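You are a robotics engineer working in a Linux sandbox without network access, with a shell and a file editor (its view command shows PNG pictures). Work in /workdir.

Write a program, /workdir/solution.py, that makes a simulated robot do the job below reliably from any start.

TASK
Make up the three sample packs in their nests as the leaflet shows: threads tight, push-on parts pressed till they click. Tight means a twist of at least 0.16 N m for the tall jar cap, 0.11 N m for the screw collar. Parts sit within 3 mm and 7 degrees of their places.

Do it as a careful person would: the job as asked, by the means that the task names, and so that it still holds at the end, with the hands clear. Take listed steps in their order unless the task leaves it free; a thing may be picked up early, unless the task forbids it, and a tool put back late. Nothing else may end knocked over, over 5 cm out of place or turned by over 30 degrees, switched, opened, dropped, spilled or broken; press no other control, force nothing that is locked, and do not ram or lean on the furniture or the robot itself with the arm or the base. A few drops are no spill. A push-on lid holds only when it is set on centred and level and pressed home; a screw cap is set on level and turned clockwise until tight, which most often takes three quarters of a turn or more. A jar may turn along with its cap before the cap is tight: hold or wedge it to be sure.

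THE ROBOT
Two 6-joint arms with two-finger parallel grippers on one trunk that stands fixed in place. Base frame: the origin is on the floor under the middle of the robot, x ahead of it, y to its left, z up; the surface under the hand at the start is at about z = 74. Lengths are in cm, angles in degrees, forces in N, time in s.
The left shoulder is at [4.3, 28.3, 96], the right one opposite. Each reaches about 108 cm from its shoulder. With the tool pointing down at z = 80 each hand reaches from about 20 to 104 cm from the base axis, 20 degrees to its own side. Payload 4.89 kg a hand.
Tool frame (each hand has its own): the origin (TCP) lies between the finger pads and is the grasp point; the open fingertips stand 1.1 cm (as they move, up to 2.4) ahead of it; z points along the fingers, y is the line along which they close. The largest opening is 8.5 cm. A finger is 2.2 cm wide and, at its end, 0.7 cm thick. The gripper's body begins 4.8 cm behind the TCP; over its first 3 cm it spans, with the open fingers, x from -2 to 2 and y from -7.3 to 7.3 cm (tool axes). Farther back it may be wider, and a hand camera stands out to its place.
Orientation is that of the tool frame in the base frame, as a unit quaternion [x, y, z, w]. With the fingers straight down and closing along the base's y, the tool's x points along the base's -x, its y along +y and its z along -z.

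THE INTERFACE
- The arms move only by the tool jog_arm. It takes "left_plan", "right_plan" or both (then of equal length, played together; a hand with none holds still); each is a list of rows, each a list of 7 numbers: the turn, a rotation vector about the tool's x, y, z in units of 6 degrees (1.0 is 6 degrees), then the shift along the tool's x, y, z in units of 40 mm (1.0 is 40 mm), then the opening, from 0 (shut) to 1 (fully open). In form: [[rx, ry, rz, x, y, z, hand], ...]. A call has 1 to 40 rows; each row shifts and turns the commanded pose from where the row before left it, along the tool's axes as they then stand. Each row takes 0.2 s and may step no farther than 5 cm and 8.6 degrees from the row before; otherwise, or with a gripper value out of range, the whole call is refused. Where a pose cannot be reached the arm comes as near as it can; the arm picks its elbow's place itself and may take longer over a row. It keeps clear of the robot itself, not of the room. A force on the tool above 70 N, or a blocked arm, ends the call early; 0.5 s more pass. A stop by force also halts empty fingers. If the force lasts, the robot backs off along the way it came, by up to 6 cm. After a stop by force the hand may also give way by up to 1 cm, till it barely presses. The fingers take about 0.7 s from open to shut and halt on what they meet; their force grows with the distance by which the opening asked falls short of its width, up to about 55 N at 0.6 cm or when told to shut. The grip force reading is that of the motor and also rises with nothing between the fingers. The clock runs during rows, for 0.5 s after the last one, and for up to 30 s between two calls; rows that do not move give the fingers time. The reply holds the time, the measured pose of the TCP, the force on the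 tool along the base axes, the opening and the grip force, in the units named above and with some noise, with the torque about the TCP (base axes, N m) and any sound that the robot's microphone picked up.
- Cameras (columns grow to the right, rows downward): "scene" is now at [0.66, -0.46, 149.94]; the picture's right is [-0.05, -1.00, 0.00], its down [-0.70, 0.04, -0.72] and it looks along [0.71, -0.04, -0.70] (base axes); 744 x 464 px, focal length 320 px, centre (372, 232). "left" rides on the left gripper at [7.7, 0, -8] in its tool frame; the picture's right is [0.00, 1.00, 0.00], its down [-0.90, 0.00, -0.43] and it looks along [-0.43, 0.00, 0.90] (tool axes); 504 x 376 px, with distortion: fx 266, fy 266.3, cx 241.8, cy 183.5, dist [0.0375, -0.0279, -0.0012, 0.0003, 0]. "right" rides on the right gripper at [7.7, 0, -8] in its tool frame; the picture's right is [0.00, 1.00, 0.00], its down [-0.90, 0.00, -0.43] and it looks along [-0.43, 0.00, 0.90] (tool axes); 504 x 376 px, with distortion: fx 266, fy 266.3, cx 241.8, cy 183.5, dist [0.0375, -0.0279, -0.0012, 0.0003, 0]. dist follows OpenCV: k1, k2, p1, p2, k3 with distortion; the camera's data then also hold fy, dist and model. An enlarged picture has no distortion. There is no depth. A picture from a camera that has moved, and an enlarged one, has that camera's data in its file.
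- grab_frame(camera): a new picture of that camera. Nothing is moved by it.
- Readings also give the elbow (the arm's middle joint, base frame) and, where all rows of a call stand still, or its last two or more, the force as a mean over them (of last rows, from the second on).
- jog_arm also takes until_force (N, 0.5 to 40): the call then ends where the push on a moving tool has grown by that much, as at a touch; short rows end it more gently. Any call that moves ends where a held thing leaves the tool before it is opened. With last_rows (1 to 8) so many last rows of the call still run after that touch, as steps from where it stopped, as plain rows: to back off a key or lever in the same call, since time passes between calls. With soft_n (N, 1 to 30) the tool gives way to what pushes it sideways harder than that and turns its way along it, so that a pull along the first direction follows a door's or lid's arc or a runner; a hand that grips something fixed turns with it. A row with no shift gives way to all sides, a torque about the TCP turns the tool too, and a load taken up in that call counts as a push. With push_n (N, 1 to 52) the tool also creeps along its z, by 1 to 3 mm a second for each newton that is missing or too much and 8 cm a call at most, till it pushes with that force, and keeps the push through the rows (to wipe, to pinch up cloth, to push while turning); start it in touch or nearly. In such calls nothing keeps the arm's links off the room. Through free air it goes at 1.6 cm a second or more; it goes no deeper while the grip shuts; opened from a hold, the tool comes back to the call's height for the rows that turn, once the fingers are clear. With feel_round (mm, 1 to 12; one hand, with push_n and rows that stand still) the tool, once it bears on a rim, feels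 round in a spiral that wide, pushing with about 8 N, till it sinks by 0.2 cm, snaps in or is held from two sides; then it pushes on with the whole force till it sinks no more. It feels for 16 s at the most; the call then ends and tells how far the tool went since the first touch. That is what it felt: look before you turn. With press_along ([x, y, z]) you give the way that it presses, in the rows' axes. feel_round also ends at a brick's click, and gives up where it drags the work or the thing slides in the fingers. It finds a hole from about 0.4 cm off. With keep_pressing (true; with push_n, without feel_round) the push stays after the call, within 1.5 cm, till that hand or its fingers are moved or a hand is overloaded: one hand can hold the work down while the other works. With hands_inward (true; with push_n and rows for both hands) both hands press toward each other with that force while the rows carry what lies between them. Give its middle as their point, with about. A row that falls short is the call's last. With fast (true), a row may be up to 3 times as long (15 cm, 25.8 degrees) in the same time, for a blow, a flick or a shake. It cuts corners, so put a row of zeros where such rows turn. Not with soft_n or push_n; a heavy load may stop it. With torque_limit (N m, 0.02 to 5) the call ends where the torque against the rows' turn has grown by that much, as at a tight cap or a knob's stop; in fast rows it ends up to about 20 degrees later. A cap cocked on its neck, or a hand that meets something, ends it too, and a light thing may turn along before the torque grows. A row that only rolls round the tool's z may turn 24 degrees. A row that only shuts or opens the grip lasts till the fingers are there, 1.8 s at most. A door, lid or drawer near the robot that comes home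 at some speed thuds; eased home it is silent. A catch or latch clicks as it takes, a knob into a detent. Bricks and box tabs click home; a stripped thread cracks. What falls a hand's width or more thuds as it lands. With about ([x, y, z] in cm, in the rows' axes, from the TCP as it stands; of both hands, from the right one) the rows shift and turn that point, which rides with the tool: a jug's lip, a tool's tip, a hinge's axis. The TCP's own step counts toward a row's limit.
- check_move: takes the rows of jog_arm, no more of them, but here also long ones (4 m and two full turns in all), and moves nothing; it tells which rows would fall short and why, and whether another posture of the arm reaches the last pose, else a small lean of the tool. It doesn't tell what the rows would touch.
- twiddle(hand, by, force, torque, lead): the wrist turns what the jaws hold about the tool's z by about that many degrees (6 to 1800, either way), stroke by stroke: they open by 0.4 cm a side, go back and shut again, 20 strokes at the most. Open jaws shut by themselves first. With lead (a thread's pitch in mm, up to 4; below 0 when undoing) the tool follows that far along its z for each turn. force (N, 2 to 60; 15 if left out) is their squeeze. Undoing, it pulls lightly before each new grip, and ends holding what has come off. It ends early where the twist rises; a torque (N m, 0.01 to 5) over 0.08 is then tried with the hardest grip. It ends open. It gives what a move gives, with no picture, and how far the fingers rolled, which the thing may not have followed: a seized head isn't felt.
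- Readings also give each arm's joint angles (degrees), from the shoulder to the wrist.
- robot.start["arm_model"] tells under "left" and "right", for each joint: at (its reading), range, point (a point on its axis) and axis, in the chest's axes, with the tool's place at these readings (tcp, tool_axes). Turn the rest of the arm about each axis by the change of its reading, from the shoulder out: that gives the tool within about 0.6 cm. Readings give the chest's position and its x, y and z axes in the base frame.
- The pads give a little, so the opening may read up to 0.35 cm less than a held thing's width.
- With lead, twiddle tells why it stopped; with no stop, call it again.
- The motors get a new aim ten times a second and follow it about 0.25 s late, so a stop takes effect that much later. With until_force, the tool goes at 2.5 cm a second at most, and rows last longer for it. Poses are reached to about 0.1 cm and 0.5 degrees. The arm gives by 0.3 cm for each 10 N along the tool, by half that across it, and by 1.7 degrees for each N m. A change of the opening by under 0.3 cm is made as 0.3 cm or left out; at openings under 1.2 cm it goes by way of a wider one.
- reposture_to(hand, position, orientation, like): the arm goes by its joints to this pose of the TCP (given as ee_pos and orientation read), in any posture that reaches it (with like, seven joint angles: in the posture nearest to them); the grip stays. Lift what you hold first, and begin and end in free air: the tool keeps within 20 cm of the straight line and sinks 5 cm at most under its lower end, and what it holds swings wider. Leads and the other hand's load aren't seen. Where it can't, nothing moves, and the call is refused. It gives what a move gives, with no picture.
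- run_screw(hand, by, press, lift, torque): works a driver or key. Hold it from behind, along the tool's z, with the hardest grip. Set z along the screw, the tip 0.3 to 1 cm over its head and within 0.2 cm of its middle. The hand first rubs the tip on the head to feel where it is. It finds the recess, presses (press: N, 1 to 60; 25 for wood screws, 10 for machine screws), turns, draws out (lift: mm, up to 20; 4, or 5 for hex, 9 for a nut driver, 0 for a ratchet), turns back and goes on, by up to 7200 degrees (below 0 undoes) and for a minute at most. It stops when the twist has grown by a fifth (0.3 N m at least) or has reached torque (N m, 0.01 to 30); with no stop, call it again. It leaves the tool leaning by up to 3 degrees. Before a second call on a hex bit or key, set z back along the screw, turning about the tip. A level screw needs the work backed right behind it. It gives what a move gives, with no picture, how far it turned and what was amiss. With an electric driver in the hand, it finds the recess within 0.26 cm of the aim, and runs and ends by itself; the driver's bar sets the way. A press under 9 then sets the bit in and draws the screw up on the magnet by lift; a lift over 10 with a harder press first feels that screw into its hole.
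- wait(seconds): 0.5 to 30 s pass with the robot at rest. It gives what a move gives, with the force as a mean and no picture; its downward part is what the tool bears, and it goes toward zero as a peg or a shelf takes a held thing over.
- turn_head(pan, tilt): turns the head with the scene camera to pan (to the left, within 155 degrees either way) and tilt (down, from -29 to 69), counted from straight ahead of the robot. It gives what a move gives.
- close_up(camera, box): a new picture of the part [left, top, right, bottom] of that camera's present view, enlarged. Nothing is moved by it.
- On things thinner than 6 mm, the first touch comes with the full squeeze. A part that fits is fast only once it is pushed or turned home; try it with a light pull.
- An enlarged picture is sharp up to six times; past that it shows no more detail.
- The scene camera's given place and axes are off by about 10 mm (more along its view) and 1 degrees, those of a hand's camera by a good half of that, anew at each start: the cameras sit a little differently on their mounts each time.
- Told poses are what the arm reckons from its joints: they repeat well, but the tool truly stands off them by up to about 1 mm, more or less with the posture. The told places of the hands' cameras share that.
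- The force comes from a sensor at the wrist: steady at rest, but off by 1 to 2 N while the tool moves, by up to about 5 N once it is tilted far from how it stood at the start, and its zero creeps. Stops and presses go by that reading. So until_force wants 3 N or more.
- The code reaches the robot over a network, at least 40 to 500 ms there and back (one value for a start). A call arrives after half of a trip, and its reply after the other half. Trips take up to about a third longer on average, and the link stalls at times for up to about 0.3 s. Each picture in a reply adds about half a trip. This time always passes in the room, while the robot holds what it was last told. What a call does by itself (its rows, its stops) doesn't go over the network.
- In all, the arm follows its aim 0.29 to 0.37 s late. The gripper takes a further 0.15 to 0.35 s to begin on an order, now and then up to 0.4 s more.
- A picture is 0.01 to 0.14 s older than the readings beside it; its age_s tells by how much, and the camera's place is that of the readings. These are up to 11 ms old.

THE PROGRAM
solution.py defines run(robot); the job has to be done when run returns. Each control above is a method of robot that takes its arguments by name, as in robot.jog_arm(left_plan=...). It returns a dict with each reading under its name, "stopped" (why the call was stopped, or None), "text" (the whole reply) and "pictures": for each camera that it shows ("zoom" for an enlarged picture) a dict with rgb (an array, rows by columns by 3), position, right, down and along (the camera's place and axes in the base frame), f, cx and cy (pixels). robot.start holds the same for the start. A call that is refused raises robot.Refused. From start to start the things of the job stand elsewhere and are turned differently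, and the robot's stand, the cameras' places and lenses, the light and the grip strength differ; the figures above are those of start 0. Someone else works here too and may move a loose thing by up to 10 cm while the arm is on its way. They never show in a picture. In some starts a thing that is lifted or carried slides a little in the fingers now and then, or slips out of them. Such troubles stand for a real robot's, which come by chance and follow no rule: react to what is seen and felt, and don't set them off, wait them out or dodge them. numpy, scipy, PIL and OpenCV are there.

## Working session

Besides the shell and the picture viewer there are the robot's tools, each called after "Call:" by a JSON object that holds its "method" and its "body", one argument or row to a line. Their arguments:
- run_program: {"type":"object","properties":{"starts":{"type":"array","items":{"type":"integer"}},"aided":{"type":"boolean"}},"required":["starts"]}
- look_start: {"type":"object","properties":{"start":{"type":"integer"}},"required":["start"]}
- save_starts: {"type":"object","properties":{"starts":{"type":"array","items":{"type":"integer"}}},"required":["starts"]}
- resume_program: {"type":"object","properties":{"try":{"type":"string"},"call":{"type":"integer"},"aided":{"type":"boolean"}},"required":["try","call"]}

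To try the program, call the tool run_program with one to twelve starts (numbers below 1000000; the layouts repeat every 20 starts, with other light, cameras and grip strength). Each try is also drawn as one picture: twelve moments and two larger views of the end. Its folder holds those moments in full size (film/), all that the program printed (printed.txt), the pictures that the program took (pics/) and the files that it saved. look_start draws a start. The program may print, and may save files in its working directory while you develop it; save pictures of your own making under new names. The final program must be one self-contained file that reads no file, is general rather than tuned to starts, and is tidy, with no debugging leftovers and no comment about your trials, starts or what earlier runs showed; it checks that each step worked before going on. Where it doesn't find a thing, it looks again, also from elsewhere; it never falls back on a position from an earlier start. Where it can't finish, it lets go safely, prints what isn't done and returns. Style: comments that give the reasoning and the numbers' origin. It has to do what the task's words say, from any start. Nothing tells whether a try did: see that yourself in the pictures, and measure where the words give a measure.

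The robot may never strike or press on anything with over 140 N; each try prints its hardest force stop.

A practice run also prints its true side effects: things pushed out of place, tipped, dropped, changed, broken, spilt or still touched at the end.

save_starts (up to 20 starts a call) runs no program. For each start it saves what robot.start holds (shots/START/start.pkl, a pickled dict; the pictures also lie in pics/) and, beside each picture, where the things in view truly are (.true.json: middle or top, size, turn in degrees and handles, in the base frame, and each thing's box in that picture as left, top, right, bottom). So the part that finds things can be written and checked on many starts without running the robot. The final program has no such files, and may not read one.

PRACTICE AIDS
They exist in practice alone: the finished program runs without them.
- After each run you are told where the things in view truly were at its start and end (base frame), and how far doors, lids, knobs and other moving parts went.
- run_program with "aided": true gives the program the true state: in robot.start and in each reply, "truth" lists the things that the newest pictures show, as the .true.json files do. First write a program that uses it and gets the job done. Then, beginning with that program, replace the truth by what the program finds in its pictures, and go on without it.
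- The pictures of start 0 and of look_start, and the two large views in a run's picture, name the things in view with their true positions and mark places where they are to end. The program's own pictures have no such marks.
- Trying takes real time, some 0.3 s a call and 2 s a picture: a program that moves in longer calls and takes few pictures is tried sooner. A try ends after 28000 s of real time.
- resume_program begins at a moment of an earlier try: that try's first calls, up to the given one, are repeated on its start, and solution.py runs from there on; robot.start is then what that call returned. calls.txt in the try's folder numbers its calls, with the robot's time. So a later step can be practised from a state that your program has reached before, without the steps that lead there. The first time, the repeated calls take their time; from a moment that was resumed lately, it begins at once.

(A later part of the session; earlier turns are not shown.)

```bash
cd /workdir; cat src/d_arm.py src/e_bench.py
```

```text
# ---------------------------------------------------------------------------
# Arms and hands
# ---------------------------------------------------------------------------

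DOWN = spin(y=180)  # fingers down, closing along y, the hand's camera on the robot's side
OPEN = 8.5


class Trouble(Exception):
    """A step did not work as it should; it can be tried again after a new look."""


def tip(gap):
    """How far the fingertips stand ahead of the TCP: they swing on links 5.75 cm long."""
    return np.sqrt(5.75 ** 2 - (3.7 - (8.53 - gap) / 2) ** 2) - 3.3


def finger_line(gap):
    """One finger from the pad's tip round its back to the palm, as (half thickness, y, z)."""
    y, z = gap / 2, tip(gap)
    return np.array([(1.1, y, z), (1.1, y + 0.7, z), (1.1, y + 1.35, z - 0.6), (1.15, y + 1.35, z - 4.0),
                     (1.4, y + 3.1, z - 4.6), (1.8, 6.2 + 0.1 * gap, -6.4 - 0.3 * gap), (2.0, 0.0, -8.2)])


def mirrored(points, sides=(1, -1)):
    return np.vstack([np.asarray(points) * [x, y, 1] for x in (1, -1) for y in sides])


def hand_pieces(gap):
    """The convex pieces of the hand that its own camera sees."""
    line, heel = finger_line(gap), (1.2, gap / 2, tip(gap) - 4.2)
    return [mirrored([*piece, heel], [side]) for piece in (line[:4], line[3:]) for side in (1, -1)] + [
        mirrored([(1.5, 2.0, -4.8), (2.0, 4.2, -8.2)])]


def hand_points(gap):
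    """Points on the hand's outside, close enough that no part fits between them."""
    line = finger_line(gap)
    fingers = np.vstack([np.linspace(a, b, count) for a, b, count in zip(line, line[1:], (2, 2, 5, 3, 7))])
    body = [apply(spin(z=a), (3.8, 0, z)) for a in range(0, 360, 30) for z in (-10, -14, -18)]
    # The camera is a 2.4 cm cube on a bracket and may sit 1 cm off; a plug block stands opposite.
    camera = [(x, y, z) for x, z in ((5, -10), (6, -8.5), (7.5, -7.3), (9, -7.3), (10.3, -10), (-3.5, -8.2),
                                     (-5.5, -8.2), (-5.5, -12)) for y in (-1.5, 0, 1.5)]
    return np.vstack([mirrored(fingers), mirrored(fingers * [0, 1, 1])[:2 * len(fingers)],
                      mirrored([(1.5, 0, -4.8), (1.5, 2, -4.8)]), body, camera])


def camera_frame(picture):
    axes = np.column_stack([picture["right"], picture["down"], picture["along"]])
    return pose(Rotation.from_matrix(axes).as_matrix(), picture["position"])


def enlarge(robot, camera, lens, frame, points):
    """An enlarged picture that takes in these points, as far as the camera's field allows."""
    local = apply(inverse(frame), points)
    pixels = lens["f"] * local[:, :2] / np.maximum(local[:, 2:], 1) + [lens["cx"], lens["cy"]]
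    full = np.array(lens["rgb"].shape[1::-1])
    # Past six times an enlargement shows no more.
    size = full * np.clip((np.ptp(pixels, axis=0) / full).max(), 1 / 6, 1)
    corner = np.clip((pixels.min(0) + pixels.max(0) - size) / 2, 0, full - size)
    box = [int(round(value)) for value in (*corner, *corner + size)]
    return robot.close_up(camera=camera, box=box)["pictures"]["zoom"]


class Arm:
    """One arm with its hand and camera. `readings` is shared by both and holds the latest reply."""

    TURNING = [0, 1, 3, 4, 5, 6]  # the third of the seven told joints is a dummy

    def __init__(self, robot, readings, side):
        self.robot, self.readings, self.side = robot, readings, side
        self.sign = 1 if side == "left" else -1
        model = robot.start["arm_model"][side]
        chest = pose(np.transpose(robot.start["chest axes"]), robot.start["chest position"])
        self.home, self.home_frame = np.array(model["at"])[self.TURNING], self.frame
        self.hinges = apply(chest, model["point"])[self.TURNING]
        self.axes = np.array(model["axis"])[self.TURNING] @ chest[:3, :3].T
        # Near their ends joints leave no room to correct; a straight elbow also moves in jerks.
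        self.limits = np.array(model["range"])[self.TURNING] + [8, -8]
        self.lens = robot.start["pictures"][side]
        self.mount = inverse(self.frame) @ camera_frame(self.lens)
        self.mat = PLAIN_MAT
        self.opening = OPEN
        self.clicked = False
        self.load = None  # the part in the hand
        self.hold = None  # its pose in the tool's frame
        self.width = 0.0  # the gap that the fingers shut to on it

    def read(self, name):
        return np.array(self.readings[f"{self.side}_{name}"])

    @property
    def frame(self):
        return pose(Rotation.from_quat(self.read("orientation")).as_matrix(), self.read("ee_pos"))

    @property
    def joints(self):
        return self.read("joint angles")[self.TURNING]

    def forward(self, joints):
        """Tool poses, joint positions and joint axes for rows of joint angles."""
        moved, hinges, axes = np.tile(np.eye(4), (len(joints), 1, 1)), [], []
        for hinge, axis, angles in zip(self.hinges, self.axes, (joints - self.home).T):
            hinges.append(moved[:, :3, :3] @ hinge + moved[:, :3, 3])
            axes.append(moved[:, :3, :3] @ axis)
            turn = np.tile(np.eye(4), (len(joints), 1, 1))
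            turn[:, :3, :3] = Rotation.from_rotvec(np.outer(angles, axis), degrees=True).as_matrix()
            moved = moved @ shift(*hinge) @ turn @ shift(*-hinge)
        return moved @ self.home_frame, np.stack(hinges, 1), np.stack(axes, 1)

    def solve(self, frames):
        """Joint angles for tool poses, in the posture that the arm began in, and which are in reach."""
        frames = np.asarray(frames)
        joints = np.tile(self.home, (len(frames), 1))
        # The last joint starts out where it would stand for a tool that points straight down.
        joints[:, 5] += self.axes[5, 2] * np.array([yaw(f @ inverse(self.home_frame)) for f in frames])
        for _ in range(16):
            reached, hinges, axes = self.forward(joints)
            miss = frames[:, :3, 3] - reached[:, :3, 3]
            # A turn of one radian weighs like 25 cm, the length of the hand.
            miss = np.c_[miss, 25 * np.radians(rotvec(frames @ np.linalg.inv(reached)))]
            slopes = np.concatenate([np.cross(axes, reached[:, None, :3, 3] - hinges), 25 * axes], 2)
            step = np.linalg.solve(slopes @ slopes.transpose(0, 2, 1) + np.eye(6), slopes @ miss[..., None])
            step = np.degrees(step[..., 0])
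            joints += step / np.maximum(abs(step).max(1, keepdims=True) / 25, 1)
            joints[:, 2] = np.maximum(joints[:, 2], 5)
        joints[:, 5] = wrap(joints[:, 5])
        within = ((joints > self.limits[:, 0]) & (joints < self.limits[:, 1])).all(1)
        return joints, within & (np.linalg.norm(miss, axis=1) < 0.05)

    def outside(self, frames, joints, points):
        """These points of the hand, and the undersides of the wrist's housings, at each pose."""
        hand = points @ frames[:, :3, :3].transpose(0, 2, 1) + frames[:, None, :3, 3]
        housing = np.array([(0, 0, -6.5)] + [apply(spin(z=a), (7, 0, -3)) for a in range(0, 360, 60)])
        wrist = self.forward(joints)[1][:, 3:, None] + housing
        return np.concatenate([hand, wrist.reshape(len(frames), -1, 3)], 1)

    def jog(self, rows, **options):
        plan = [[*map(float, row), float(self.opening / OPEN)] for row in rows]
        self.readings.update(self.robot.jog_arm(**{f"{self.side}_plan": plan}, **options))
        self.clicked |= any(sound in self.readings["text"] for sound in ("snap", "click"))
        if self.load and self.read("finger_gap") < self.width - 0.4:
            raise Trouble(f"the {self.load.name} has slipped")
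        return self.readings["stopped"]

    def rest(self, rows, **options):
        return self.jog([[0] * 6] * rows, **options)

    def jaws(self, opening):
        self.opening = min(opening, OPEN)
        self.rest(1)

    def follow(self, frames, step=4.8, **options):
        """Straight lines through the poses; a pose given twice makes a row of rest.

        Returns why the arm was stopped, or None.
        """
        while frames:
            track = [self.frame]
            for goal in frames:
                here = track[-1]
                turn, way = rotvec(inverse(here) @ goal), goal[:3, 3] - here[:3, 3]
                count = int(max(np.linalg.norm(way) / step, np.linalg.norm(turn) / 8.4)) + 1
                track += [shift(*way * k / count) @ here @ spin(*turn * k / count) for k in range(1, count + 1)]
            moves = [inverse(a) @ b for a, b in zip(track, track[1:41])]
            stopped = self.jog([[*rotvec(move) / 6, *move[:3, 3] / 4] for move in moves], **options)
            # An empty hand that comes off a pressed part can read as a loss; it then goes on from there.
            if stopped and (self.load or "left the tool" not in stopped):
                return stopped
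            frames = track[np.argmin([self.miss(frame) for frame in track[:41]]) + 2 if stopped else 41:]
        return None

    def miss(self, goal):
        """How far the fingers are from a pose; a degree counts as the 0.1 cm it makes over their length."""
        error = inverse(goal) @ self.frame
        return max(np.linalg.norm(error[:3, 3]), 0.1 * np.linalg.norm(rotvec(error)))

    def move(self, frames, step=4.8):
        """Goes through the poses and comes to rest at the last."""
        stopped = self.follow([*frames, frames[-1], frames[-1]], step)
        if self.miss(frames[-1]) > 0.6:
            if stopped:
                self.follow([shift(z=3) @ self.frame], step=1.0)
            raise Trouble(f"the {self.side} arm did not get where it should")

    def trim(self, goal):
        """A move ends within some 0.1 cm; a second small one halves that."""
        for _ in range(3):
            if self.miss(goal) > 0.06:
                self.follow([goal, goal], step=1.0)

    def look(self, points, margin):
        """A view of these points and `margin` cm round them."""
        camera = self.frame @ self.mount
        around = margin * np.array([camera[:3, 0], -camera[:3, 0], camera[:3, 1], -camera[:3, 1]])
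        points = (np.reshape(points, (-1, 1, 3)) + around).reshape(-1, 3)
        view = View(enlarge(self.robot, self.side, self.lens, camera, points), camera, self.mat)
        self.mat = view.mat
        pieces = hand_pieces(float(self.read("finger_gap")))
        view.blind |= view.outline([apply(self.frame, piece) for piece in pieces], 0.2)
        return view


# ---------------------------------------------------------------------------
# The bench: where things are, and where the hands may go
# ---------------------------------------------------------------------------


class Bench:
    # Maps cover x from 0 to 140 and y from -90 to 90, with x down the rows.
    CELL, CORNER, CELLS = 0.25, np.array([0.0, -90.0]), (560, 720)

    def __init__(self):
        self.parts = leaflet_parts()
        self.fixture = Thing("fixture", Fixture(), PALE, ("sky", "black"))
        self.leaflet = Thing("leaflet", Board(), ("paper",), ("white",))
        self.stand = Thing("dip tube stand", FULL_STAND, PALE, ("sky",))
        self.dip_pump = next(part for part in self.parts if part.shape is DIP_PUMP)
        self.held = None
        self.mat = np.zeros(self.CELLS, np.uint8)
        self.ground = np.zeros(self.CELLS, np.float32)

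    def cells(self, points):
        return (points[..., 1::-1] - self.CORNER[::-1]) / self.CELL

    def at(self, chart, points):
        column, row = np.moveaxis(np.int32(self.cells(points) + 0.5), -1, 0)
        return chart[np.clip(row, 0, self.CELLS[0] - 1), np.clip(column, 0, self.CELLS[1] - 1)]

    def seat(self, part):
        """The part's pose once it is fitted."""
        return self.fixture.frame @ shift(y=part.nest * Fixture.PITCH, z=Fixture.FLOOR + part.seat)

    def pack(self, part):
        return [other for other in self.parts if other.fitted and other.nest == part.nest]

    def hung(self, thing):
        return thing is self.dip_pump and self.stand.shape is FULL_STAND

    def placed(self):
        """Everything whose place on the bench is known."""
        things = [self.fixture, self.leaflet, self.stand, *self.parts]
        return [thing for thing in things if thing.frame is not None and thing is not self.held]

    def over_fixture(self, spot):
        return (abs(apply(inverse(self.fixture.frame), spot)[:2]) < (4.6, 14.5)).all()

    def on_fixture(self, thing):
        """Whether a part was let go at its place, or has been seen there."""
        return bool(thing in self.parts and thing.frame is not None and self.off_seat(thing)[0] < 1.5
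                    and tilt(thing.frame) < COCKED and thing.frame[2, 3] > TABLE + 0.7)

    def off_seat(self, part):
        """How far the part's middle is beside and above its place, its tilt, and its turn if that matters."""
        error = inverse(self.seat(part)) @ part.frame
        x, y, z = apply(error, part.shape.middle) - part.shape.middle
        return np.hypot(x, y), z, tilt(error), abs(yaw(error)) if part.label or part.period else 0

    def caught(self, part):
        """Whether a part is down on its seat, where it only has to be turned or pressed."""
        beside, above, slant, _ = self.off_seat(part)
        stays = part.clicks or part.twist or part.shape is BARREL
        return bool(stays) and beside < 0.4 and abs(above) < part.short + 0.35 and slant < 8

    def sits(self, part):
        """The task allows 3 mm and 7 degrees; the limits here leave room for the camera's error.

        A part that is down at its height is centred by its seat, so the sideways limit is only coarse.
        """
        beside, above, slant, turn = self.off_seat(part)
        fast = part.home or not (part.clicks or part.twist)
        return fast and beside < 0.45 and abs(above) < 0.27 and slant < 4.5 and turn < 4

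    def read_layout(self, view):
        """Finds the fixture, the leaflet and the free mat in a view of the whole bench."""
        for thing in (self.fixture, self.leaflet):
            found = view.candidates(thing, [shift(z=TABLE) @ spin(z=a) for a in range(-40, 41, 2)])
            frame, score = max(found, key=lambda entry: entry[1], default=(None, 0))
            thing.frame = frame if score > 0.45 else None
        if self.fixture.frame is None:
            raise Trouble("the fixture is not in sight")
        rows, columns = np.indices(self.CELLS)
        pixels = view.project(np.dstack([rows * self.CELL, columns * self.CELL + self.CORNER[1], 0 * rows + TABLE]))
        mat = np.uint8(view.pick(view.showing(("mat",)), pixels))
        count, patches, stats, _ = cv2.connectedComponentsWithStats(mat)
        paint(self.mat, np.argwhere(patches == 1 + stats[1:, cv2.CC_STAT_AREA].argmax())[:, ::-1], 1)
        # What hides the mat's rear part over more than a part's width is a bin (7.5 cm high),
        # unless it is the leaflet.
        other = self.mat & ~mat & (rows * self.CELL > self.fixture.frame[0, 3])
        for thing in (self.fixture, self.leaflet):
            if thing.frame is not None:
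                other &= ~view.pick(view.outline(thing.shape.slices(thing.frame), 2.0), pixels)
        bins = cv2.morphologyEx(np.uint8(other), cv2.MORPH_OPEN, np.ones((20, 36), np.uint8))
        self.ground = np.float32(grow(bins, 1 / self.CELL)) * (TABLE + 8)
        # The partition rises at the back of the mat, which is 80 cm deep. An error in the camera's
        # height moves the mat's edges by up to 4 cm, but its middle by only 1.5 cm.
        middle = np.nonzero(self.mat.any(1))[0][[0, -1]].mean()
        self.ground[int(middle + (40 - 1.5) / self.CELL):] = TABLE + 50

    def loose(self):
        return [thing for thing in (self.stand, *self.parts)
                if not (thing is self.held or self.hung(thing) or self.on_fixture(thing))]

    def mask(self, view, wanted):
        """Blinds a view to the packs, and to fixture and leaflet where pale: pale parts look the same."""
        for thing in self.placed():
            if thing not in self.loose() and not self.hung(thing) and thing is not wanted:
                pale = view.showing(PALE) if thing in (self.fixture, self.leaflet) else 1
                view.blind |= view.outline(thing.shape.slices(thing.frame), 0.6) & pale
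        return view

    def observe(self, views, wanted=None):
        """Updates the places of the loose things on the mat; returns those that were seen."""
        found = []
        for view in views:
            self.mask(view, wanted)
            for thing in self.loose():
                for frame, score in view.candidates(thing, thing.rests()):
                    found.append((score + self.likelihood(thing, frame, view, thing is wanted), thing, frame, view))
        seen = []
        for score, thing, frame, view in sorted(found, key=lambda entry: -entry[0]):
            # A label or the pod's cream looks like a small white part; the better match has it.
            beyond = view.eye + 1.5 * (apply(frame, [thing.shape.middle]) - view.eye)
            taken = any(other.shape.hides(other.frame, beyond, view.eye)[0] for other in seen)
            if score > 0.42 and thing not in seen and not taken:
                thing.frame = frame
                seen.append(thing)
        if self.hung(self.dip_pump) and self.stand in seen:
            self.dip_pump.frame = self.stand.frame @ HUNG
            seen.append(self.dip_pump)
        return seen

    def neighbours(self, part):
        return [thing for thing in self.placed() if thing not in (part, self.leaflet)
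                and apart(thing.frame, part.frame) < thing.shape.size + 10]

    @staticmethod
    def triangulate(views, part, frame):
        """Shifts a pose to where the rays through the part's best silhouettes meet."""
        middle = apply(frame, part.shape.middle)
        rays = [apply(view.match(part, frame, 2.5)[0], part.shape.middle) - view.eye for view in views]
        across = [np.eye(3) - np.outer(ray, ray) / (ray @ ray) for ray in rays]
        pull = sum(plane @ (view.eye - middle) for plane, view in zip(across, views))
        return shift(*np.linalg.solve(sum(across) + 0.003 * np.eye(3), pull)) @ frame

    def observe_fallen(self, views, part):
        """Fits the likeliest ways that a part may lie to close views, and keeps the best; False if none fits."""
        middle, behind, tried, fits = apply(part.frame, part.shape.middle), self.neighbours(part), [], []
        if self.over_fixture(middle):
            # On a rim or a block it may have come to rest at any tilt.
            turns = [np.eye(3), *Rotation.random(500 if part.period else 150, random_state=0).as_matrix()]
            frames = [self.triangulate(views, part, pose(turn, middle) @ shift(*-part.shape.middle)) for turn in turns]
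        else:
            frames = [views[0].match(part, shift(*middle[:2]) @ rest, 2)[0] for rest in part.rests()]
        for frame in sorted(frames, key=lambda frame: -sum(view.match(part, frame, 0.3)[1] for view in views)):
            axes = [0, 2] if part.period == 360 else [2]
            if len(tried) == 10 or any((frame * other)[:3, axes].sum(0).min() > 0.95 for other in tried):
                continue
            tried.append(frame)
            for doubt in (1, 0.3):
                spread = doubt * np.array([0.3, 0.3, 0.3, 7, 7, 7])
                frame = measure(views, part.shape, frame, spread, behind=behind, tries=2000)[0]
            # Each edge that shows counts for a pose, each that is missing against it: an open end has more.
            edges = [view.edges_of(part.shape, frame, behind, faint=True) for view in views]
            fits.append((sum((view.support(*e) - 0.45).sum() for view, e in zip(views, edges) if len(e[0])), frame))
        evidence, frame = max(fits, key=lambda entry: entry[0])
        if evidence < 10 * len(views) or views[0].match(part, frame, 0)[1] < 0.5:
            return False
        part.frame = frame
        if tilt(frame) < 8 and abs(frame[2, 3] - TABLE) < 0.3:
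            x, y, _ = apply(frame, part.shape.middle)
            part.frame, part.upset = shift(x, y, TABLE) @ spin(z=yaw(frame)), False
        return True

    def likelihood(self, thing, frame, view, wanted):
        """What to add to a match's score for where it puts the thing."""
        spot = apply(frame, thing.shape.middle)
        if not self.at(self.mat, spot) or self.at(self.ground, spot):
            return -1
        if self.leaflet.frame is not None:
            # The leaflet's own drawings show the same parts.
            if view.pick(view.outline(self.leaflet.shape.slices(self.leaflet.frame), 0), view.project(frame[:3, 3])):
                return -1
        if thing.frame is None:
            return 0
        way = np.linalg.norm((spot - apply(thing.frame, thing.shape.middle))[:2])
        if way < 2.5 and not thing.upset:
            return 0.1
        # Someone may have moved it by 10 cm; what fell may have rolled anywhere.
        return -1 if way > 13 and not thing.upset else 0 if wanted else -0.3

    def heights(self, without=()):
        """The height of whatever stands on each cell of the bench."""
        chart = np.zeros(self.CELLS, np.float32)
        pieces = [piece for thing in self.placed() if thing not in without
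                  for piece in thing.shape.slices(thing.frame)]
        for piece in sorted(pieces, key=lambda piece: piece[:, 2].max()):
            paint(chart, self.cells(piece), float(piece[:, 2].max()))
        return np.maximum(chart, self.ground)

    def climb(self, chart, points, room):
        """How far each set of points has to rise to pass 1.2 cm over all that lies within `room` cm."""
        below = np.maximum(self.at(grow(chart, room / self.CELL), points), TABLE)
        return np.maximum((below + 1.2 - points[..., 2]).max(1), 0)

    def crowding(self, arm, frames, gaps, without=(), lift=0.0):
        """A cost for each pose of the hand, endless where it is out of reach or touches something.

        With `lift`, the hand also has to reach that far above the pose, and as far as the way there needs.
        Returns the costs and the joint angles.
        """
        frames = np.array(frames)
        joints, reached = arm.solve(frames)
        hands = np.array([hand_points(gap) for gap in np.atleast_1d(gaps)])
        points, chart = arm.outside(frames, joints, hands), self.heights(without)
        if lift:
            lifts = np.maximum(self.climb(self.heights(), points, 3.0), lift) + 0.5
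            reached &= arm.solve([shift(z=z) @ frame for z, frame in zip(lifts, frames)])[1]
        costs = np.where(reached & (points[..., 2].min(1) > TABLE + 0.15), 0, np.inf)
        for room, cost in ((1.5, 1), (0.9, 3), (0.4, np.inf)):
            near = self.at(grow(chart, room / self.CELL), points) + room / 2 > points[..., 2]
            costs[near.any(1)] += cost
        return costs, joints

    def route(self, arm, goal, points):
        """Poses from where the hand is to `goal`: up, across and down, no higher than it has to be.

        If the straight way leads over the leaflet, one that bows towards the robot is taken.
        """
        start, end = arm.frame, arm.solve([goal])[0][0]
        chart, routes = self.heights(), []
        for bow in (0, 8, 16, 24):
            # Steps of 1.5 cm or 2.7 degrees; every third pose makes one row.
            count = 3 * int(max((apart(start, goal) + 2 * bow) / 4.5, abs(end - arm.joints)[3:].max() / 8.1) + 1)
            share = np.linspace(0, 1, count + 1)[:, None]
            frames = arm.forward(arm.joints + share * (end - arm.joints))[0]
            frames[:, :3, 3] = start[:3, 3] + share * (goal - start)[:3, 3] - 4 * share * (1 - share) * [bow, 0, 0]
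            frames[0], frames[-1] = start, goal
            z = frames[:, 2, 3] + self.climb(chart, arm.outside(frames, arm.solve(frames)[0], points), 2.0)
            z = (z - 1.0 * abs(np.arange(count + 1)[:, None] - np.arange(count + 1))).max(1)
            frames[:, 2, 3] = np.minimum(np.maximum.accumulate(z), np.maximum.accumulate(z[::-1])[::-1])
            if arm.solve(frames[1:])[1].all():
                hump = max(z.max() - max(start[2, 3], goal[2, 3], TABLE + 18), 0)
                routes.append((3 * hump + bow, frames))
                if hump < 1:
                    break
        if not routes:
            raise Trouble(f"no clear way for the {arm.side} arm")
        frames = min(routes, key=lambda entry: entry[0])[1]
        # The arm lags its aim; a row of rest keeps it from cutting the corners.
        return [frames[0]] * 2 + list(frames[::3]) + [frames[-1], goal]

    def room(self, part):
        """For each cell, how far it is to the mat's edge or to anything but this part."""
        free = np.uint8(self.heights([part]) == 0) & self.mat
        return cv2.distanceTransform(free, cv2.DIST_L2, 3) * self.CELL

    def free_spots(self, part, arms, count):
        """Places on the mat along a part's way that these arms reach with ease and where a hand has room."""
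        spots = np.array([(x, y, TABLE) for x in range(36, 90, 3) for y in range(-60, 61, 3)], float)
        costs = 8 * np.maximum(10 - self.at(self.room(part), spots), 0)
        for end in (part.frame, self.seat(part)):
            costs += np.linalg.norm((spots - end[:3, 3])[:, :2], axis=1) / 2
        for arm in arms:
            costs += 4 * np.maximum(abs(np.linalg.norm((spots - arm.hinges[0])[:, :2], axis=1) - 62) - 12, 0)
        chosen = []
        for _ in range(count):
            chosen.append(spots[costs.argmin()])
            costs[np.linalg.norm(spots - chosen[-1], axis=1) < 8] = np.inf
        return chosen
```

```bash
cd /workdir; sed -n 1,420p src/f_job.py
```

```text
# ---------------------------------------------------------------------------
# The job
# ---------------------------------------------------------------------------


@dataclass
class Plan:
    """How a part is taken, and where it goes: to its seat if `final`, else to a better spot on the mat."""

    arm: Arm
    grip: np.ndarray
    width: float
    opening: float
    goal: np.ndarray
    final: bool


class Job:
    def __init__(self, robot):
        self.robot, self.readings, self.bench = robot, dict(robot.start), Bench()
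        self.arms = [Arm(robot, self.readings, side) for side in ("left", "right")]
        self.active = None
        self.scene_error = np.eye(4)

    # ----- moving about

    def travel(self, arm, goal, opening=None):
        """Takes the hand to a pose, clear of all that is known; the other arm makes room first."""
        if self.active not in (None, arm):
            self.park()
        self.active = arm
        opening = arm.opening if opening is None else opening
        points = [hand_points(float(arm.read("finger_gap"))), hand_points(opening)]
        if arm.load:
            points[1] = apply(arm.hold, arm.load.shape.points[::3])
        route = self.bench.route(arm, goal, np.vstack(points))
        if opening != arm.opening and arm.miss(route[0]) > 1.5:
            # The fingers keep still until they are up among nothing.
            arm.move(route[:1], step=2.5)
        arm.opening = opening
        arm.move(route)

    @staticmethod
    def parking(arm):
        """Beside the bench's near corner: out of the other arm's way and of the head's view."""
        return shift(42, 54 * arm.sign, TABLE + 30) @ DOWN

    def park(self):
        if self.active:
            self.travel(self.active, self.parking(self.active), OPEN)
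            self.active = None

    def aim(self, arm, target, turns, angle, distances):
        """Brings the hand's camera to look at a point, `angle` off the vertical.

        `turns` are the sides to look from (0 is the robot's); turns and distances come best first.
        """
        frames, costs = [], []
        chart = self.bench.heights([thing for thing in self.bench.placed() if apart(thing.frame, shift(*target)) < 3])
        for (i, turn), (j, distance), lean in product(enumerate(turns), enumerate(distances), (0, 10, 20)):
            # Leaning the fingers away from the robot gains reach.
            frame = spin(y=-lean) @ spin(z=turn) @ DOWN
            ray = apply(spin(z=turn) @ spin(y=-angle), (0, 0, -1))
            camera, sight = frame @ arm.mount, target - np.arange(4, distance)[:, None] * ray
            if camera[:3, 2] @ ray > np.cos(np.radians(27)) and (self.bench.at(chart, sight) < sight[:, 2]).all():
                frames.append(shift(*target - distance * ray - camera[:3, 3]) @ frame)
                costs.append(2 * i + j + lean / 8)
        if not frames:
            return False
        costs = costs + 10 * self.bench.crowding(arm, frames, OPEN, lift=1.0)[0]
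        if costs.min() >= 30:
            return False
        self.travel(arm, frames[costs.argmin()], OPEN)
        return True

    def arms_for(self, spot):
        """Both arms, first the one whose shoulder is nearer."""
        return sorted(self.arms, key=lambda arm: np.linalg.norm((spot - arm.hinges[0])[:2]))

    # ----- finding things

    def scene_views(self):
        """The whole bench from the head, and six enlargements that overlap by more than a part."""
        lens = self.robot.grab_frame(camera="scene")["pictures"]["scene"]
        pictures = [lens]
        for x, y in product((50, 86), (42, 0, -42)):
            corners = np.array(list(product((x - 21, x + 21), (y - 25, y + 25), (TABLE, TABLE + 8))))
            pictures.append(enlarge(self.robot, "scene", lens, camera_frame(lens), corners))
        return pictures

    def read_scene(self, pictures, layout=False):
        views = [View(picture, self.scene_error @ camera_frame(picture)) for picture in pictures]
        if layout:
            self.bench.read_layout(views[0])
        return self.bench.observe(views[1:])

    def survey(self):
        """Finds everything from the head, then puts all three cameras right on the fixture."""
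        for arm in self.arms:
            arm.move([shift(z=TABLE + 30 - arm.frame[2, 3]) @ arm.frame, self.parking(arm)])
        for pan, head_tilt in ((0, 48), (10, 42), (-10, 54)):
            self.readings.update(self.robot.turn_head(pan=pan, tilt=head_tilt))
            pictures = self.scene_views()
            try:
                self.read_scene(pictures, layout=True)
                break
            except Trouble as trouble:
                print(f"looking again: {trouble}")
        else:
            raise Trouble("the fixture was not found")
        from_head = self.bench.fixture.frame
        for arm in self.arms[::-1]:
            self.calibrate(arm)
        # The head camera's error of a degree shifts the whole bench by some 2 cm.
        fixture = self.bench.fixture.frame
        self.scene_error = shift(*(fixture - from_head)[:2, 3])
        for thing in self.bench.placed():
            thing.frame = None
        self.read_scene(pictures, layout=True)
        self.bench.fixture.frame = fixture

    def calibrate(self, arm):
        """Finds how the camera truly sits on the hand, and the fixture's pose, from views all round it."""
        fixture, views, poses = self.bench.fixture, [], []
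        points, tangents = fixture.shape.lines
        # Nine unknowns: the camera's shift and turn on its mount, the fixture's x, y and yaw.
        values, spread = np.zeros(9), np.array([0.6] * 6 + [3.0] * 3)

        def placed(values):
            return fixture.frame @ shift(*values[6:8]) @ spin(z=values[8])

        def camera(view):
            return lambda values: inverse(placed(values)) @ view.frame @ nudge(values[:6])

        def misses(values):
            pixels = [view.project(points, camera(view)(values)) - view.project(apply(frame, points))
                      for view, frame in zip(views, poses)]
            return np.r_[np.ravel(pixels), 10 * values / spread]

        for turn, distance in ((0, 30), (-40, 26), (-80, 22), (0, 20), (40, 26), (80, 22)):
            middle = apply(placed(values), (0, 0, Fixture.TOP))
            if not self.aim(arm, middle, [turn, 0.8 * turn], 25, [distance, distance + 3]):
                continue
            view = arm.look(middle, 12)
            # Each view starts from where those before it put the fixture; the first, from its silhouette.
            frame = view.frame @ inverse(camera(view)(values))
            if not views:
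                for changes in ([shift(z=z / 2) for z in range(-5, 6)], [spin(z=a) for a in range(-4, 5)]):
                    frame = max((view.match(fixture, frame @ c, 5) for c in changes), key=lambda entry: entry[1])[0]
            for doubt in (0.2, 0.5, 1.0):
                found = measure([view], fixture.shape, frame, doubt * np.array([1, 1, 1, 0.7, 0.7, 1.5]), tries=4000)[0]
                found, share = measure([view], fixture.shape, found, [0.1, 0.1, 0.2, 0.7, 0.7, 0.5])
                # A true fit bears out over 0.8 of the edges, a false one up to 0.65.
                if share > 0.72:
                    views.append(view)
                    poses.append(found)
                    values = least_squares(misses, values).x
                    break
        if len(views) < 3:
            raise Trouble(f"the {arm.side} camera does not make out the fixture")
        seen = [view.sees(apply(frame, points)) for view, frame in zip(views, poses)]
        sights = [(view, points[s], tangents[s], camera(view)) for view, s in zip(views, seen)]
        values, share = fit_edges(sights, values, spread, [4, 3, 2, 2])
        if share < 0.5:
            raise Trouble(f"the views of the {arm.side} camera do not agree")
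        arm.mount, fixture.frame = arm.mount @ nudge(values[:6]), placed(values)

    def look_round(self, spot, part):
        """Looks down on the mat round a spot, wide enough for a part moved by 10 cm."""
        arm = self.arms_for(spot)[0]
        if not any(self.aim(arm, spot, [0, 30, -30, 60, -60], angle, [26, 30, 22]) for angle in (20, 40, 55)):
            return False
        view = arm.look(spot, 16)
        sought = self.bench.stand if self.bench.hung(part) else part
        if part not in self.bench.observe([view], sought):
            return False
        if part.upset and sought is part:
            return self.study(arm, part)
        part.frame, share = self.remeasure(view, part, part.frame, 0.2, 8)
        # An empty stand's own edges bear out up to 0.7 of the pump's.
        return share > (0.55 if sought is part else 0.77)

    def study(self, arm, part):
        """Settles how a fallen part lies, from close views down on it and onto both its ends."""
        views, middle = [], apply(part.frame, part.shape.middle)
        along = wrap(yaw(part.frame) + 90, 180) if 45 < tilt(part.frame) < 135 else 70
        for turn, angle in ((0, 5), (along, 40), (wrap(along + 180), 40)):
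            if self.aim(arm, middle, turn + np.array([0, 20, -20, 40, -40, 60, -60]), angle, [20, 23, 26]):
                view = arm.look(middle, part.shape.size + 2)
                views.append(view if self.bench.over_fixture(middle) else self.bench.mask(view, part))
                if len(views) == 1:
                    part.frame = views[0].match(part, part.frame, 4)[0]
                    middle = apply(part.frame, part.shape.middle)
        return bool(views) and self.bench.observe_fallen(views, part)

    def look_at_seat(self, part):
        """Measures a part that was let go on or over its pack; False if it is not there."""
        seat = self.bench.seat(part)
        nearer, turned = self.arms_for(seat[:3, 3])[0], spin(z=yaw(inverse(seat) @ part.frame))
        # The barrel's wall dims the piston too much; that is looked at down the bore.
        angle, distances = (0, [20, 22, 24]) if part.shape is PISTON else (38, [17, 19, 22, 25])
        for arm, turns in ((self.active or nearer, [0, 15, -15]), (nearer, [50, -50, 30, -30])):
            if not self.aim(arm, apply(seat, part.shape.middle), yaw(seat) + np.array(turns), angle, distances):
                continue
            frames = [seat @ turned @ shift(z=height) for height in (0, part.short, part.entry)]
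            view = arm.look([apply(frame, part.shape.points) for frame in frames], 0.7)
            # The wider search is for a cocked part. Chance edges bear out up to 0.67 of a pose off the seat.
            for way, start in product((0.1, 0.4), frames):
                frame, share = self.remeasure(view, part, start, way, 20 * way)
                needed = 0.6 if way == 0.1 and start is frames[0] else 0.75
                if share > needed and (not part.upset or view.shows(part, frame)):
                    front = view.label(part) if part.label else 0
                    part.frame, part.front_known = frame @ spin(z=front or 0), front is not None
                    return True
        return False

    def remeasure(self, view, part, frame, way, turn):
        """A part's pose from its edges, given about how far off and turned `frame` may be."""
        bench, lying = self.bench, tilt(frame) > 10
        spread = [way, way, 0.07, 0, 0, turn if part.period or lying else 0]
        behind = [bench.stand] if bench.hung(part) else []
        if bench.on_fixture(part):
            spread[2:5], behind = way * np.array([1.5, 15, 15]), [bench.fixture, *bench.pack(part)]
        elif lying:
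            spread[2:5], behind = (0.1, 3, 3), bench.neighbours(part)
        return measure([view], part.shape, frame, spread, behind=behind)

    def confirm(self, arm, part):
        """Measures the part once more from where the hand is; returns the view if it shows the part."""
        view = arm.look(apply(part.frame, part.shape.points), 1.0)
        frame, share = self.remeasure(view, part, part.frame, 0.15, 3)
        if share < 0.5:
            return None
        part.frame = frame
        return view

    def find(self, part):
        """Looks where the part was, then over the whole bench from the head, at its pack, and patch by patch."""
        def look_there():
            return part.frame is not None and self.look_round(apply(part.frame, part.shape.middle), part)

        def forget():
            part.frame, part.upset = None, True
            if bench.hung(part):
                bench.stand.frame = None

        bench, part.front_known = self.bench, False
        if bench.on_fixture(part):
            if self.look_at_seat(part):
                return
            part.upset = True
        if part.upset and part.frame is not None:
            below = shift(*apply(part.frame, part.shape.middle)[:2], TABLE)
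            if part is bench.dip_pump and bench.stand.frame is not None and apart(below, bench.stand.frame) < 3:
                # It may have dropped back into its stand.
                bench.stand.shape, part.frame = FULL_STAND, bench.stand.frame @ HUNG
                if look_there():
                    part.upset = False
                    return
                bench.stand.shape = STAND
            part.frame = below
        if look_there():
            return
        forget()
        self.park()
        self.read_scene(self.scene_views())
        if look_there():
            return
        part.frame = bench.seat(part) @ shift(z=part.entry)
        if not bench.hung(part) and self.study(self.arms_for(part.frame[:3, 3])[0], part):
            return
        for y, x in product((12, 38, -12, -38), (45, 66, 87)):
            forget()
            if self.look_round(np.array([x, y, TABLE]), part):
                return
        forget()
        raise Trouble(f"the {part.name} is nowhere to be seen")

    def find_front(self, arm, part):
        """Looks at a container from side after side until its label shows, and turns its frame to it."""
        def look_from(side):
            target = apply(part.frame, (0, 0, np.mean(part.label[:2])))
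            turns = yaw(part.frame) + side + np.array([0, 15, -15, 30, -30])
            view = self.aim(arm, target, turns, 38, [17, 19, 22, 25]) and self.confirm(arm, part)
            if view:
                return view.label(part)
            unseen.append(side)
            return None

        part.frame, unseen = part.frame @ spin(z=-90 * round(yaw(part.frame) / 90)), []
        for side in (0, 90, -90, 180):
            front = look_from(side)
            if front is not None:
                # Seen at a slant, a label that bends round a part gives its place only to 4 degrees.
                closer = look_from(front) if abs(wrap(front - side)) > 50 and not part.period else None
                front = front if closer is None else closer
                break
        else:
            # It is taken to be on a side that the arm could not get round to; the nest will show.
            front = unseen[-1] if unseen else 0
        part.frame, part.front_known = part.frame @ spin(z=front), True

    # ----- taking and setting down

    def plan(self, part):
        """Prefers a grip that also seats the part; else finds a stop on the mat that brings it nearer to that."""
        bench, arms = self.bench, self.arms_for(part.frame[:3, 3])
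        middle = apply(part.frame, part.shape.middle)
        under = bench.at(grow(bench.heights([part]), 1 / bench.CELL), middle)
        part.floor = np.clip(under, TABLE, middle[2])
        seats = [bench.seat(part) @ spin(z=turn) for turn in range(0, 1 if part.label or part.period else 360, 15)]
        stops = [(part.righting_grips, range(0, 360, 30)), (part.shifting_grips, (-30, 0, 30))]
        # Righting takes a hand that leans low, so a part that lies in a tight place is first taken out of it.
        if 45 < tilt(part.frame) < 135 and bench.at(bench.room(part), middle) < 7:
            stops.reverse()
        for find_grips, turns in [(part.seating_grips, ()), *stops]:
            grips = find_grips()
            for arm in arms if grips else ():
                spots = bench.free_spots(part, [arm, self.arms_for(seats[0][:3, 3])[0]], 2)
                places = [shift(*spot) @ spin(z=turn) for spot in spots for turn in turns] or seats
                plan = self.best_plan(part, arm, grips, places, final=not turns)
                if plan:
                    return plan
        raise Trouble(f"no grip on the {part.name} is free and in reach")

    def best_plan(self, part, arm, grips, places, final):
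        def slant(frames):
            return np.array([180 - tilt(frame) for frame in frames])

        # What bears the part is no obstacle: the grip is chosen to clear that.
        bench, pack = self.bench, self.bench.pack(part)
        support = [bench.stand] if bench.hung(part) else pack if apart(part.frame, bench.seat(part)) < 2 else []
        picks, widths = np.array([part.frame @ grip.tool for grip in grips]), np.array([grip.width for grip in grips])
        # 0.8 cm of play on each side, or half that where the part stands close to others.
        for play in (1.6, 0.8):
            openings = np.minimum(widths + play, OPEN)
            costs, joints = bench.crowding(arm, picks, openings, [part, *support], lift=4.0)
            costs += (slant(picks) / 25 + 8 * abs(picks[:, 2, 1]) + [grip.cost for grip in grips]
                      + abs(joints - arm.joints)[:, 5] / 300)
            pairs = [(i, place @ grips[i].lie) for i in np.argsort(costs)[:30] if costs[i] < np.inf for place in places]
            if not pairs:
                continue
            chosen = [i for i, _ in pairs]
            puts = [shift(z=part.short * final) @ goal @ grips[i].tool for i, goal in pairs]
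            lift = part.entry - part.short + 2 if final else 4.0
            totals, ends = bench.crowding(arm, puts, np.minimum(widths[chosen] + 1, OPEN), [part, *pack * final], lift)
            totals += costs[chosen] + slant(puts) / 25 + abs(ends - joints[chosen])[:, 5] / 200
            # The camera sees most from the robot's side, and the arm has most room there.
            totals += abs(ends[:, 5]) / 300
            if totals.min() < np.inf:
                i, goal = pairs[totals.argmin()]
                return Plan(arm, grips[i].tool, widths[i], openings[i], goal, final)
        return None

    def take(self, arm, part, plan):
        """Measures the part once more from just above, then lowers the fingers round it and shuts them."""
        def over(height):
            return shift(z=height) @ part.frame @ plan.grip

        top = apply(part.frame, part.shape.points)[:, 2].max()
        clear = top + 1.0 - apply(over(0), hand_points(plan.opening))[:, 2].min()
        self.travel(arm, over(clear), plan.opening)
        if not self.confirm(arm, part):
            raise Trouble(f"the {part.name} is not where it was")
        arm.move([over(clear - 0.5)], step=1.0)
        if arm.follow([over(0)], step=0.45, until_force=8) and arm.miss(over(0)) > 0.3:
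            part.upset = True
            raise Trouble(f"the fingers met something beside the {part.name}")
        arm.trim(over(0))
        # Shutting pushes the part to the middle between the pads.
        hold = inverse(arm.frame) @ part.frame
        hold[1, 3] -= (hold @ plan.grip)[1, 3]
        arm.jaws(0)
        # The pads give: the opening reads up to 0.35 cm under the width.
        if not -0.45 < arm.read("finger_gap") - plan.width < 0.25:
            part.upset = True
            raise Trouble(f"the fingers did not shut on the {part.name}")
        arm.load, arm.hold, arm.width, self.bench.held = part, hold, arm.read("finger_gap"), part
        if self.bench.hung(part):
            self.bench.stand.shape = STAND

    def check_hold(self, arm, view):
        """Measures the part in the fingers; it may have slid along them or swung between them."""
        part, tool = arm.load, arm.frame
        turn = 1.0 if part.period else 0
        slid, share = measure([view], part.shape, tool @ arm.hold, [0.06, 0.03, 0.25, 0, 0.3, turn], tool)
        swung, better = measure([view], part.shape, tool @ arm.hold, [0.2, 0.03, 0.4, 0, 7, turn], tool)
        # A small part shows its tilt only to some 2 degrees, so a swing has to fit clearly better.
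        if better > share + 0.15:
            slid, share = swung, better
        # A true fit bears out some 0.7 of the edges or more, a false one under 0.5.
        if share > 0.55:
            arm.hold = inverse(tool) @ slid
        return share > 0.55

    def release(self, arm):
        """Opens just enough to come free, and draws the fingers up past the part's top."""
        part = arm.load
        part.frame, arm.load, self.bench.held = arm.frame @ arm.hold, None, None
        gap = float(arm.read("finger_gap"))
        heights = apply(part.frame, part.shape.points)[:, 2] - apply(arm.frame, hand_points(gap))[:, 2].min()
        across = abs(apply(arm.hold, part.shape.points)[heights > 0.4, 1])
        arm.jaws(max(2 * across.max(initial=0) + 0.7, gap + 1.0))
        arm.move([shift(z=max(heights.max(), 0) + 1.0) @ arm.frame], step=1.5)

    def set_down(self, arm, goal):
        part = arm.load
        self.travel(arm, shift(z=2) @ goal @ inverse(arm.hold))
        self.check_hold(arm, arm.look(apply(arm.frame @ arm.hold, part.shape.points), 1.0))
        arm.move([shift(z=1.2) @ goal @ inverse(arm.hold)], step=1.0)
        self.lower(arm)
        part.upset = tilt(goal) > 5

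    def lower(self, arm):
        """Lowers the load, or else the fingertips, until they touch, and lets go."""
        way = apply(arm.frame, hand_points(arm.width))[:, 2].min() - TABLE
        arm.follow([shift(z=-way) @ arm.frame], step=0.25, until_force=4)
        self.release(arm)
```

```bash
cd /workdir; sed -n 421,900p src/f_job.py
```

```text
    # ----- fitting

    def line_up(self, arm, goal):
        """Measures the held part and its seat in one picture, so that the arm's own errors cancel."""
        part, bench = arm.load, self.bench
        mouth = apply(goal, (0, 0, part.entry))
        rim = mouth + 2.5 * np.array([(1, 1, 0), (1, -1, 0), (-1, 1, 0), (-1, -1, 0), (0, 0, -1.2)])
        view = arm.look(np.vstack([apply(arm.frame @ arm.hold, part.shape.points), rim]), 0.7)
        if not self.check_hold(arm, view):
            raise Trouble(f"the {part.name} has shifted too far in the fingers")
        part.frame = arm.frame @ arm.hold
        below = Group([bench.fixture] if part.label else bench.pack(part), mouth)
        moved, share = measure([view], below, np.eye(4), [0.08, 0.08, 0.03, 0, 0, 0], behind=[part])
        if share < 0.4:
            raise Trouble(f"the seat for the {part.name} is not as it should be")
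        return shift(*(bench.seat(part) - goal)[:3, 3] + moved[:3, 3] * [1, 1, 0]) @ goal

    def insert(self, arm, goal):
        """Lowers the part until it meets resistance; True if that is where it should be."""
        part = arm.load

        def tool(height):
            return shift(z=height) @ goal @ inverse(arm.hold)

        def left():
            return (arm.frame @ arm.hold)[2, 3] - goal[2, 3] - part.short

        arm.move([tool(part.entry + 0.5)], step=1.0)
        arm.trim(tool(part.entry + 0.5))
        # A chamfer that guides the part adds some newtons of drag, so a stop is tried again harder.
        for force in (5, 12):
            arm.follow([tool(part.short - 0.35)], step=0.25, until_force=force)
            if left() < 0.33:
                return True
        arm.rest(3, push_n=10, feel_round=3)
        arm.follow([shift(z=-max(left(), 0) - 0.3) @ arm.frame], step=0.25, until_force=8)
        return left() < 0.33

    def press(self, arm):
        """Pushes, harder each time, until the part clicks; push fits take up to 45 N."""
        for force in (20, 35, 50):
            if not arm.clicked:
                arm.rest(8, push_n=force)
        return arm.clicked

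    def press_top(self, arm, part):
        """Presses a part home with the shut fingertips, where it slid in the grip or was let go early."""
        top = apply(part.frame, (0, 0, part.shape.height))
        frames = [shift(*top) @ spin(z=turn) @ DOWN @ shift(z=-tip(0) - 0.8) for turn in (0, 30, -30, 60, -60)]
        costs = self.bench.crowding(arm, frames, 0, [part, *self.bench.pack(part)])[0]
        above = frames[costs.argmin()]
        self.travel(arm, above, 0)
        arm.trim(above)
        arm.clicked = False
        arm.follow([shift(z=-1.2) @ above], step=0.25, until_force=5)
        # What bears the whole 50 N without a sound had gone home before.
        part.home = self.press(arm) or arm.read("force")[2] > 45
        arm.follow([above], step=1.0)

    def roll_range(self, arm, lowest):
        """How far the hand can roll back and ahead from a pose over a pack, in degrees clockwise."""
        part, rolls = arm.load, np.arange(-340, 341, 10)
        frames = [lowest @ spin(z=roll) for roll in rolls]
        costs = self.bench.crowding(arm, frames, part.width + 1.0, self.bench.pack(part))[0]
        last = arm.joints[5] - arm.axes[5, 2] * rolls
        blocked = (costs == np.inf) | (last < arm.limits[5, 0]) | (last > arm.limits[5, 1])
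        return (max(rolls[blocked & (rolls < 0)], default=-350) + 10,
                min(rolls[blocked & (rolls > 0)], default=350) - 10)

    def screw(self, arm, goal):
        """Turns the held cap clockwise, stroke by stroke, until the wrist feels it tight.

        Each stroke begins with a new, upright grip. The pocket keeps the square container from turning along.
        """
        part, grip = arm.load, arm.load.grip(0)
        lowest = shift(*(arm.frame @ arm.hold)[:2, 3], goal[2, 3]) @ spin(z=yaw(arm.frame @ DOWN)) @ grip
        back, ahead = self.roll_range(arm, lowest)
        roll, turned, drags = 0, 0, []
        # The threads take some two turns; one that takes four has not caught.
        while turned < 1440 and ahead - back > 20:
            arm.load = None
            arm.jaws(part.width + 1.0)
            # A running thread drags with 0.03 N m over what the sensor reads with the fingers open.
            drags.append(arm.read("wrist_torque")[2] + 0.03)
            count = int((roll - back) / 23) + 1
            arm.jog([[0, 0, (back - roll) / count / 6, 0, 0, 0]] * count + [[0] * 6])
            arm.trim(shift(z=part.short / 2) @ lowest @ spin(z=back))
            arm.jaws(0)
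            arm.load, arm.hold, roll, step = part, inverse(grip), back, 3
            while roll + step <= ahead:
                arm.jog([[0, 0, step / 6, 0, 0, 0], [0] * 6], push_n=5)
                roll, turned, twist = roll + step, turned + step, arm.read("wrist_torque")[2]
                rise = twist - np.median(drags)
                # With the drag, this is half as much again as the task asks, and short of the thread's end.
                if rise > 1.3 * part.twist:
                    return True
                # The twist rises over the last 30 degrees, so steps of 20 feel it before the hard stop.
                step = 20 if rise < 0.035 else 3
                drags += [twist] * (step == 20)
        return False

    def assemble(self, arm, goal):
        """Brings the held part to its seat, fits it and lets go."""
        part, arm.clicked = arm.load, False
        if not self.bench.caught(part):
            part.home = False
            if self.bench.on_fixture(part) and not part.label:
                # A cocked part can wedge on its pack and lift it along, so it is set straight first.
                straight = shift(z=self.bench.off_seat(part)[1]) @ goal @ inverse(arm.hold)
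                arm.follow([straight], step=0.5, until_force=10)
            for _ in range(3):
                self.travel(arm, shift(z=part.entry + 1.3) @ goal @ inverse(arm.hold))
                goal = self.line_up(arm, goal)
                if self.insert(arm, goal):
                    break
            else:
                raise Trouble(f"the {part.name} does not go onto its seat")
        elif part.period or part.label:
            arm.trim(arm.frame @ spin(z=yaw(inverse(goal) @ part.frame)))
        if part.twist:
            part.home = self.screw(arm, goal)
        elif part.clicks and not part.home:
            part.home = self.press(arm)
        self.release(arm)

    def let_go(self):
        """After a mishap: sets down what is still held, and opens the fingers."""
        arm = self.active
        if arm is None:
            return
        part, gap = arm.load, float(arm.read("finger_gap"))
        if part and gap < 0.3:
            # It is looked for under the place where it left the fingers.
            part.frame, part.upset, arm.load, self.bench.held = arm.frame @ arm.hold, True, None, None
        elif part:
            if gap < arm.width - 0.4:
                # It was caught again by a thinner place, and may hang as low as from its very top.
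                top = apply(arm.hold, part.shape.points)[:, 2].min()
                arm.hold, arm.width = shift(z=tip(gap) - top) @ arm.hold, gap
            lie = part.lying(pose((arm.frame @ arm.hold)[:3, :3]))
            try:
                self.set_down(arm, shift(*self.bench.free_spots(part, [arm], 1)[0]) @ lie)
            except Trouble:
                arm.width = 0.0
                self.lower(arm)
            part.upset = True
        elif arm.opening == 0 and gap > 0.3:
            arm.jaws(gap + 1.5)

    def fit(self, part):
        """Looks at the part and does what is left to do for it, until a look shows it in its place."""
        bench, troubles = self.bench, []
        # An upturned part in a tight place takes five rounds; the same trouble four times over will not mend.
        for _ in range(16):
            try:
                self.let_go()
                self.find(part)
                arm = self.arms_for(part.frame[:3, 3])[0]
                if part.label and not part.front_known and tilt(part.frame) < 15:
                    self.find_front(arm, part)
                if bench.sits(part):
                    part.frame, part.fitted = bench.seat(part), True
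                    return
                if part.clicks and bench.caught(part) and not part.home:
                    self.press_top(arm, part)
                    continue
                plan = self.plan(part)
                self.take(plan.arm, part, plan)
                (self.assemble if plan.final else self.set_down)(plan.arm, plan.goal)
            except Trouble as trouble:
                print(f"trying again: {trouble}")
                troubles.append(str(trouble))
                if troubles.count(str(trouble)) == 4:
                    return

    def work(self):
        """Fits the parts in the leaflet's order, then makes sure that the containers still stand as they should."""
        self.survey()
        parts = self.bench.parts
        # What fails in the first round may succeed in the second, once the bench is emptier.
        for _ in range(2):
            for i, part in enumerate(parts):
                if not part.fitted and all(other.fitted for other in parts[:i] if other.nest == part.nest):
                    self.fit(part)
            for container in [part for part in parts if part.label and part.fitted]:
                container.fitted = False
                self.fit(container)
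            if all(part.fitted for part in parts):
                return

    def withdraw(self):
        """Lets go of whatever is held and takes the hands clear."""
        for _ in range(3):
            try:
                self.let_go()
                self.park()
                return
            except (Trouble, self.robot.Refused) as trouble:
                print(f"trying again: {trouble}")
                self.active.follow([shift(z=4) @ self.active.frame], step=1.0)


def run(robot):
    job = Job(robot)
    try:
        job.work()
    except (Trouble, robot.Refused) as trouble:
        print(f"stopped: {trouble}")
    finally:
        job.withdraw()
        missing = [part.name for part in job.bench.parts if not part.fitted]
        print("not done: " + ", ".join(missing) if missing else "all three packs are made up")
```

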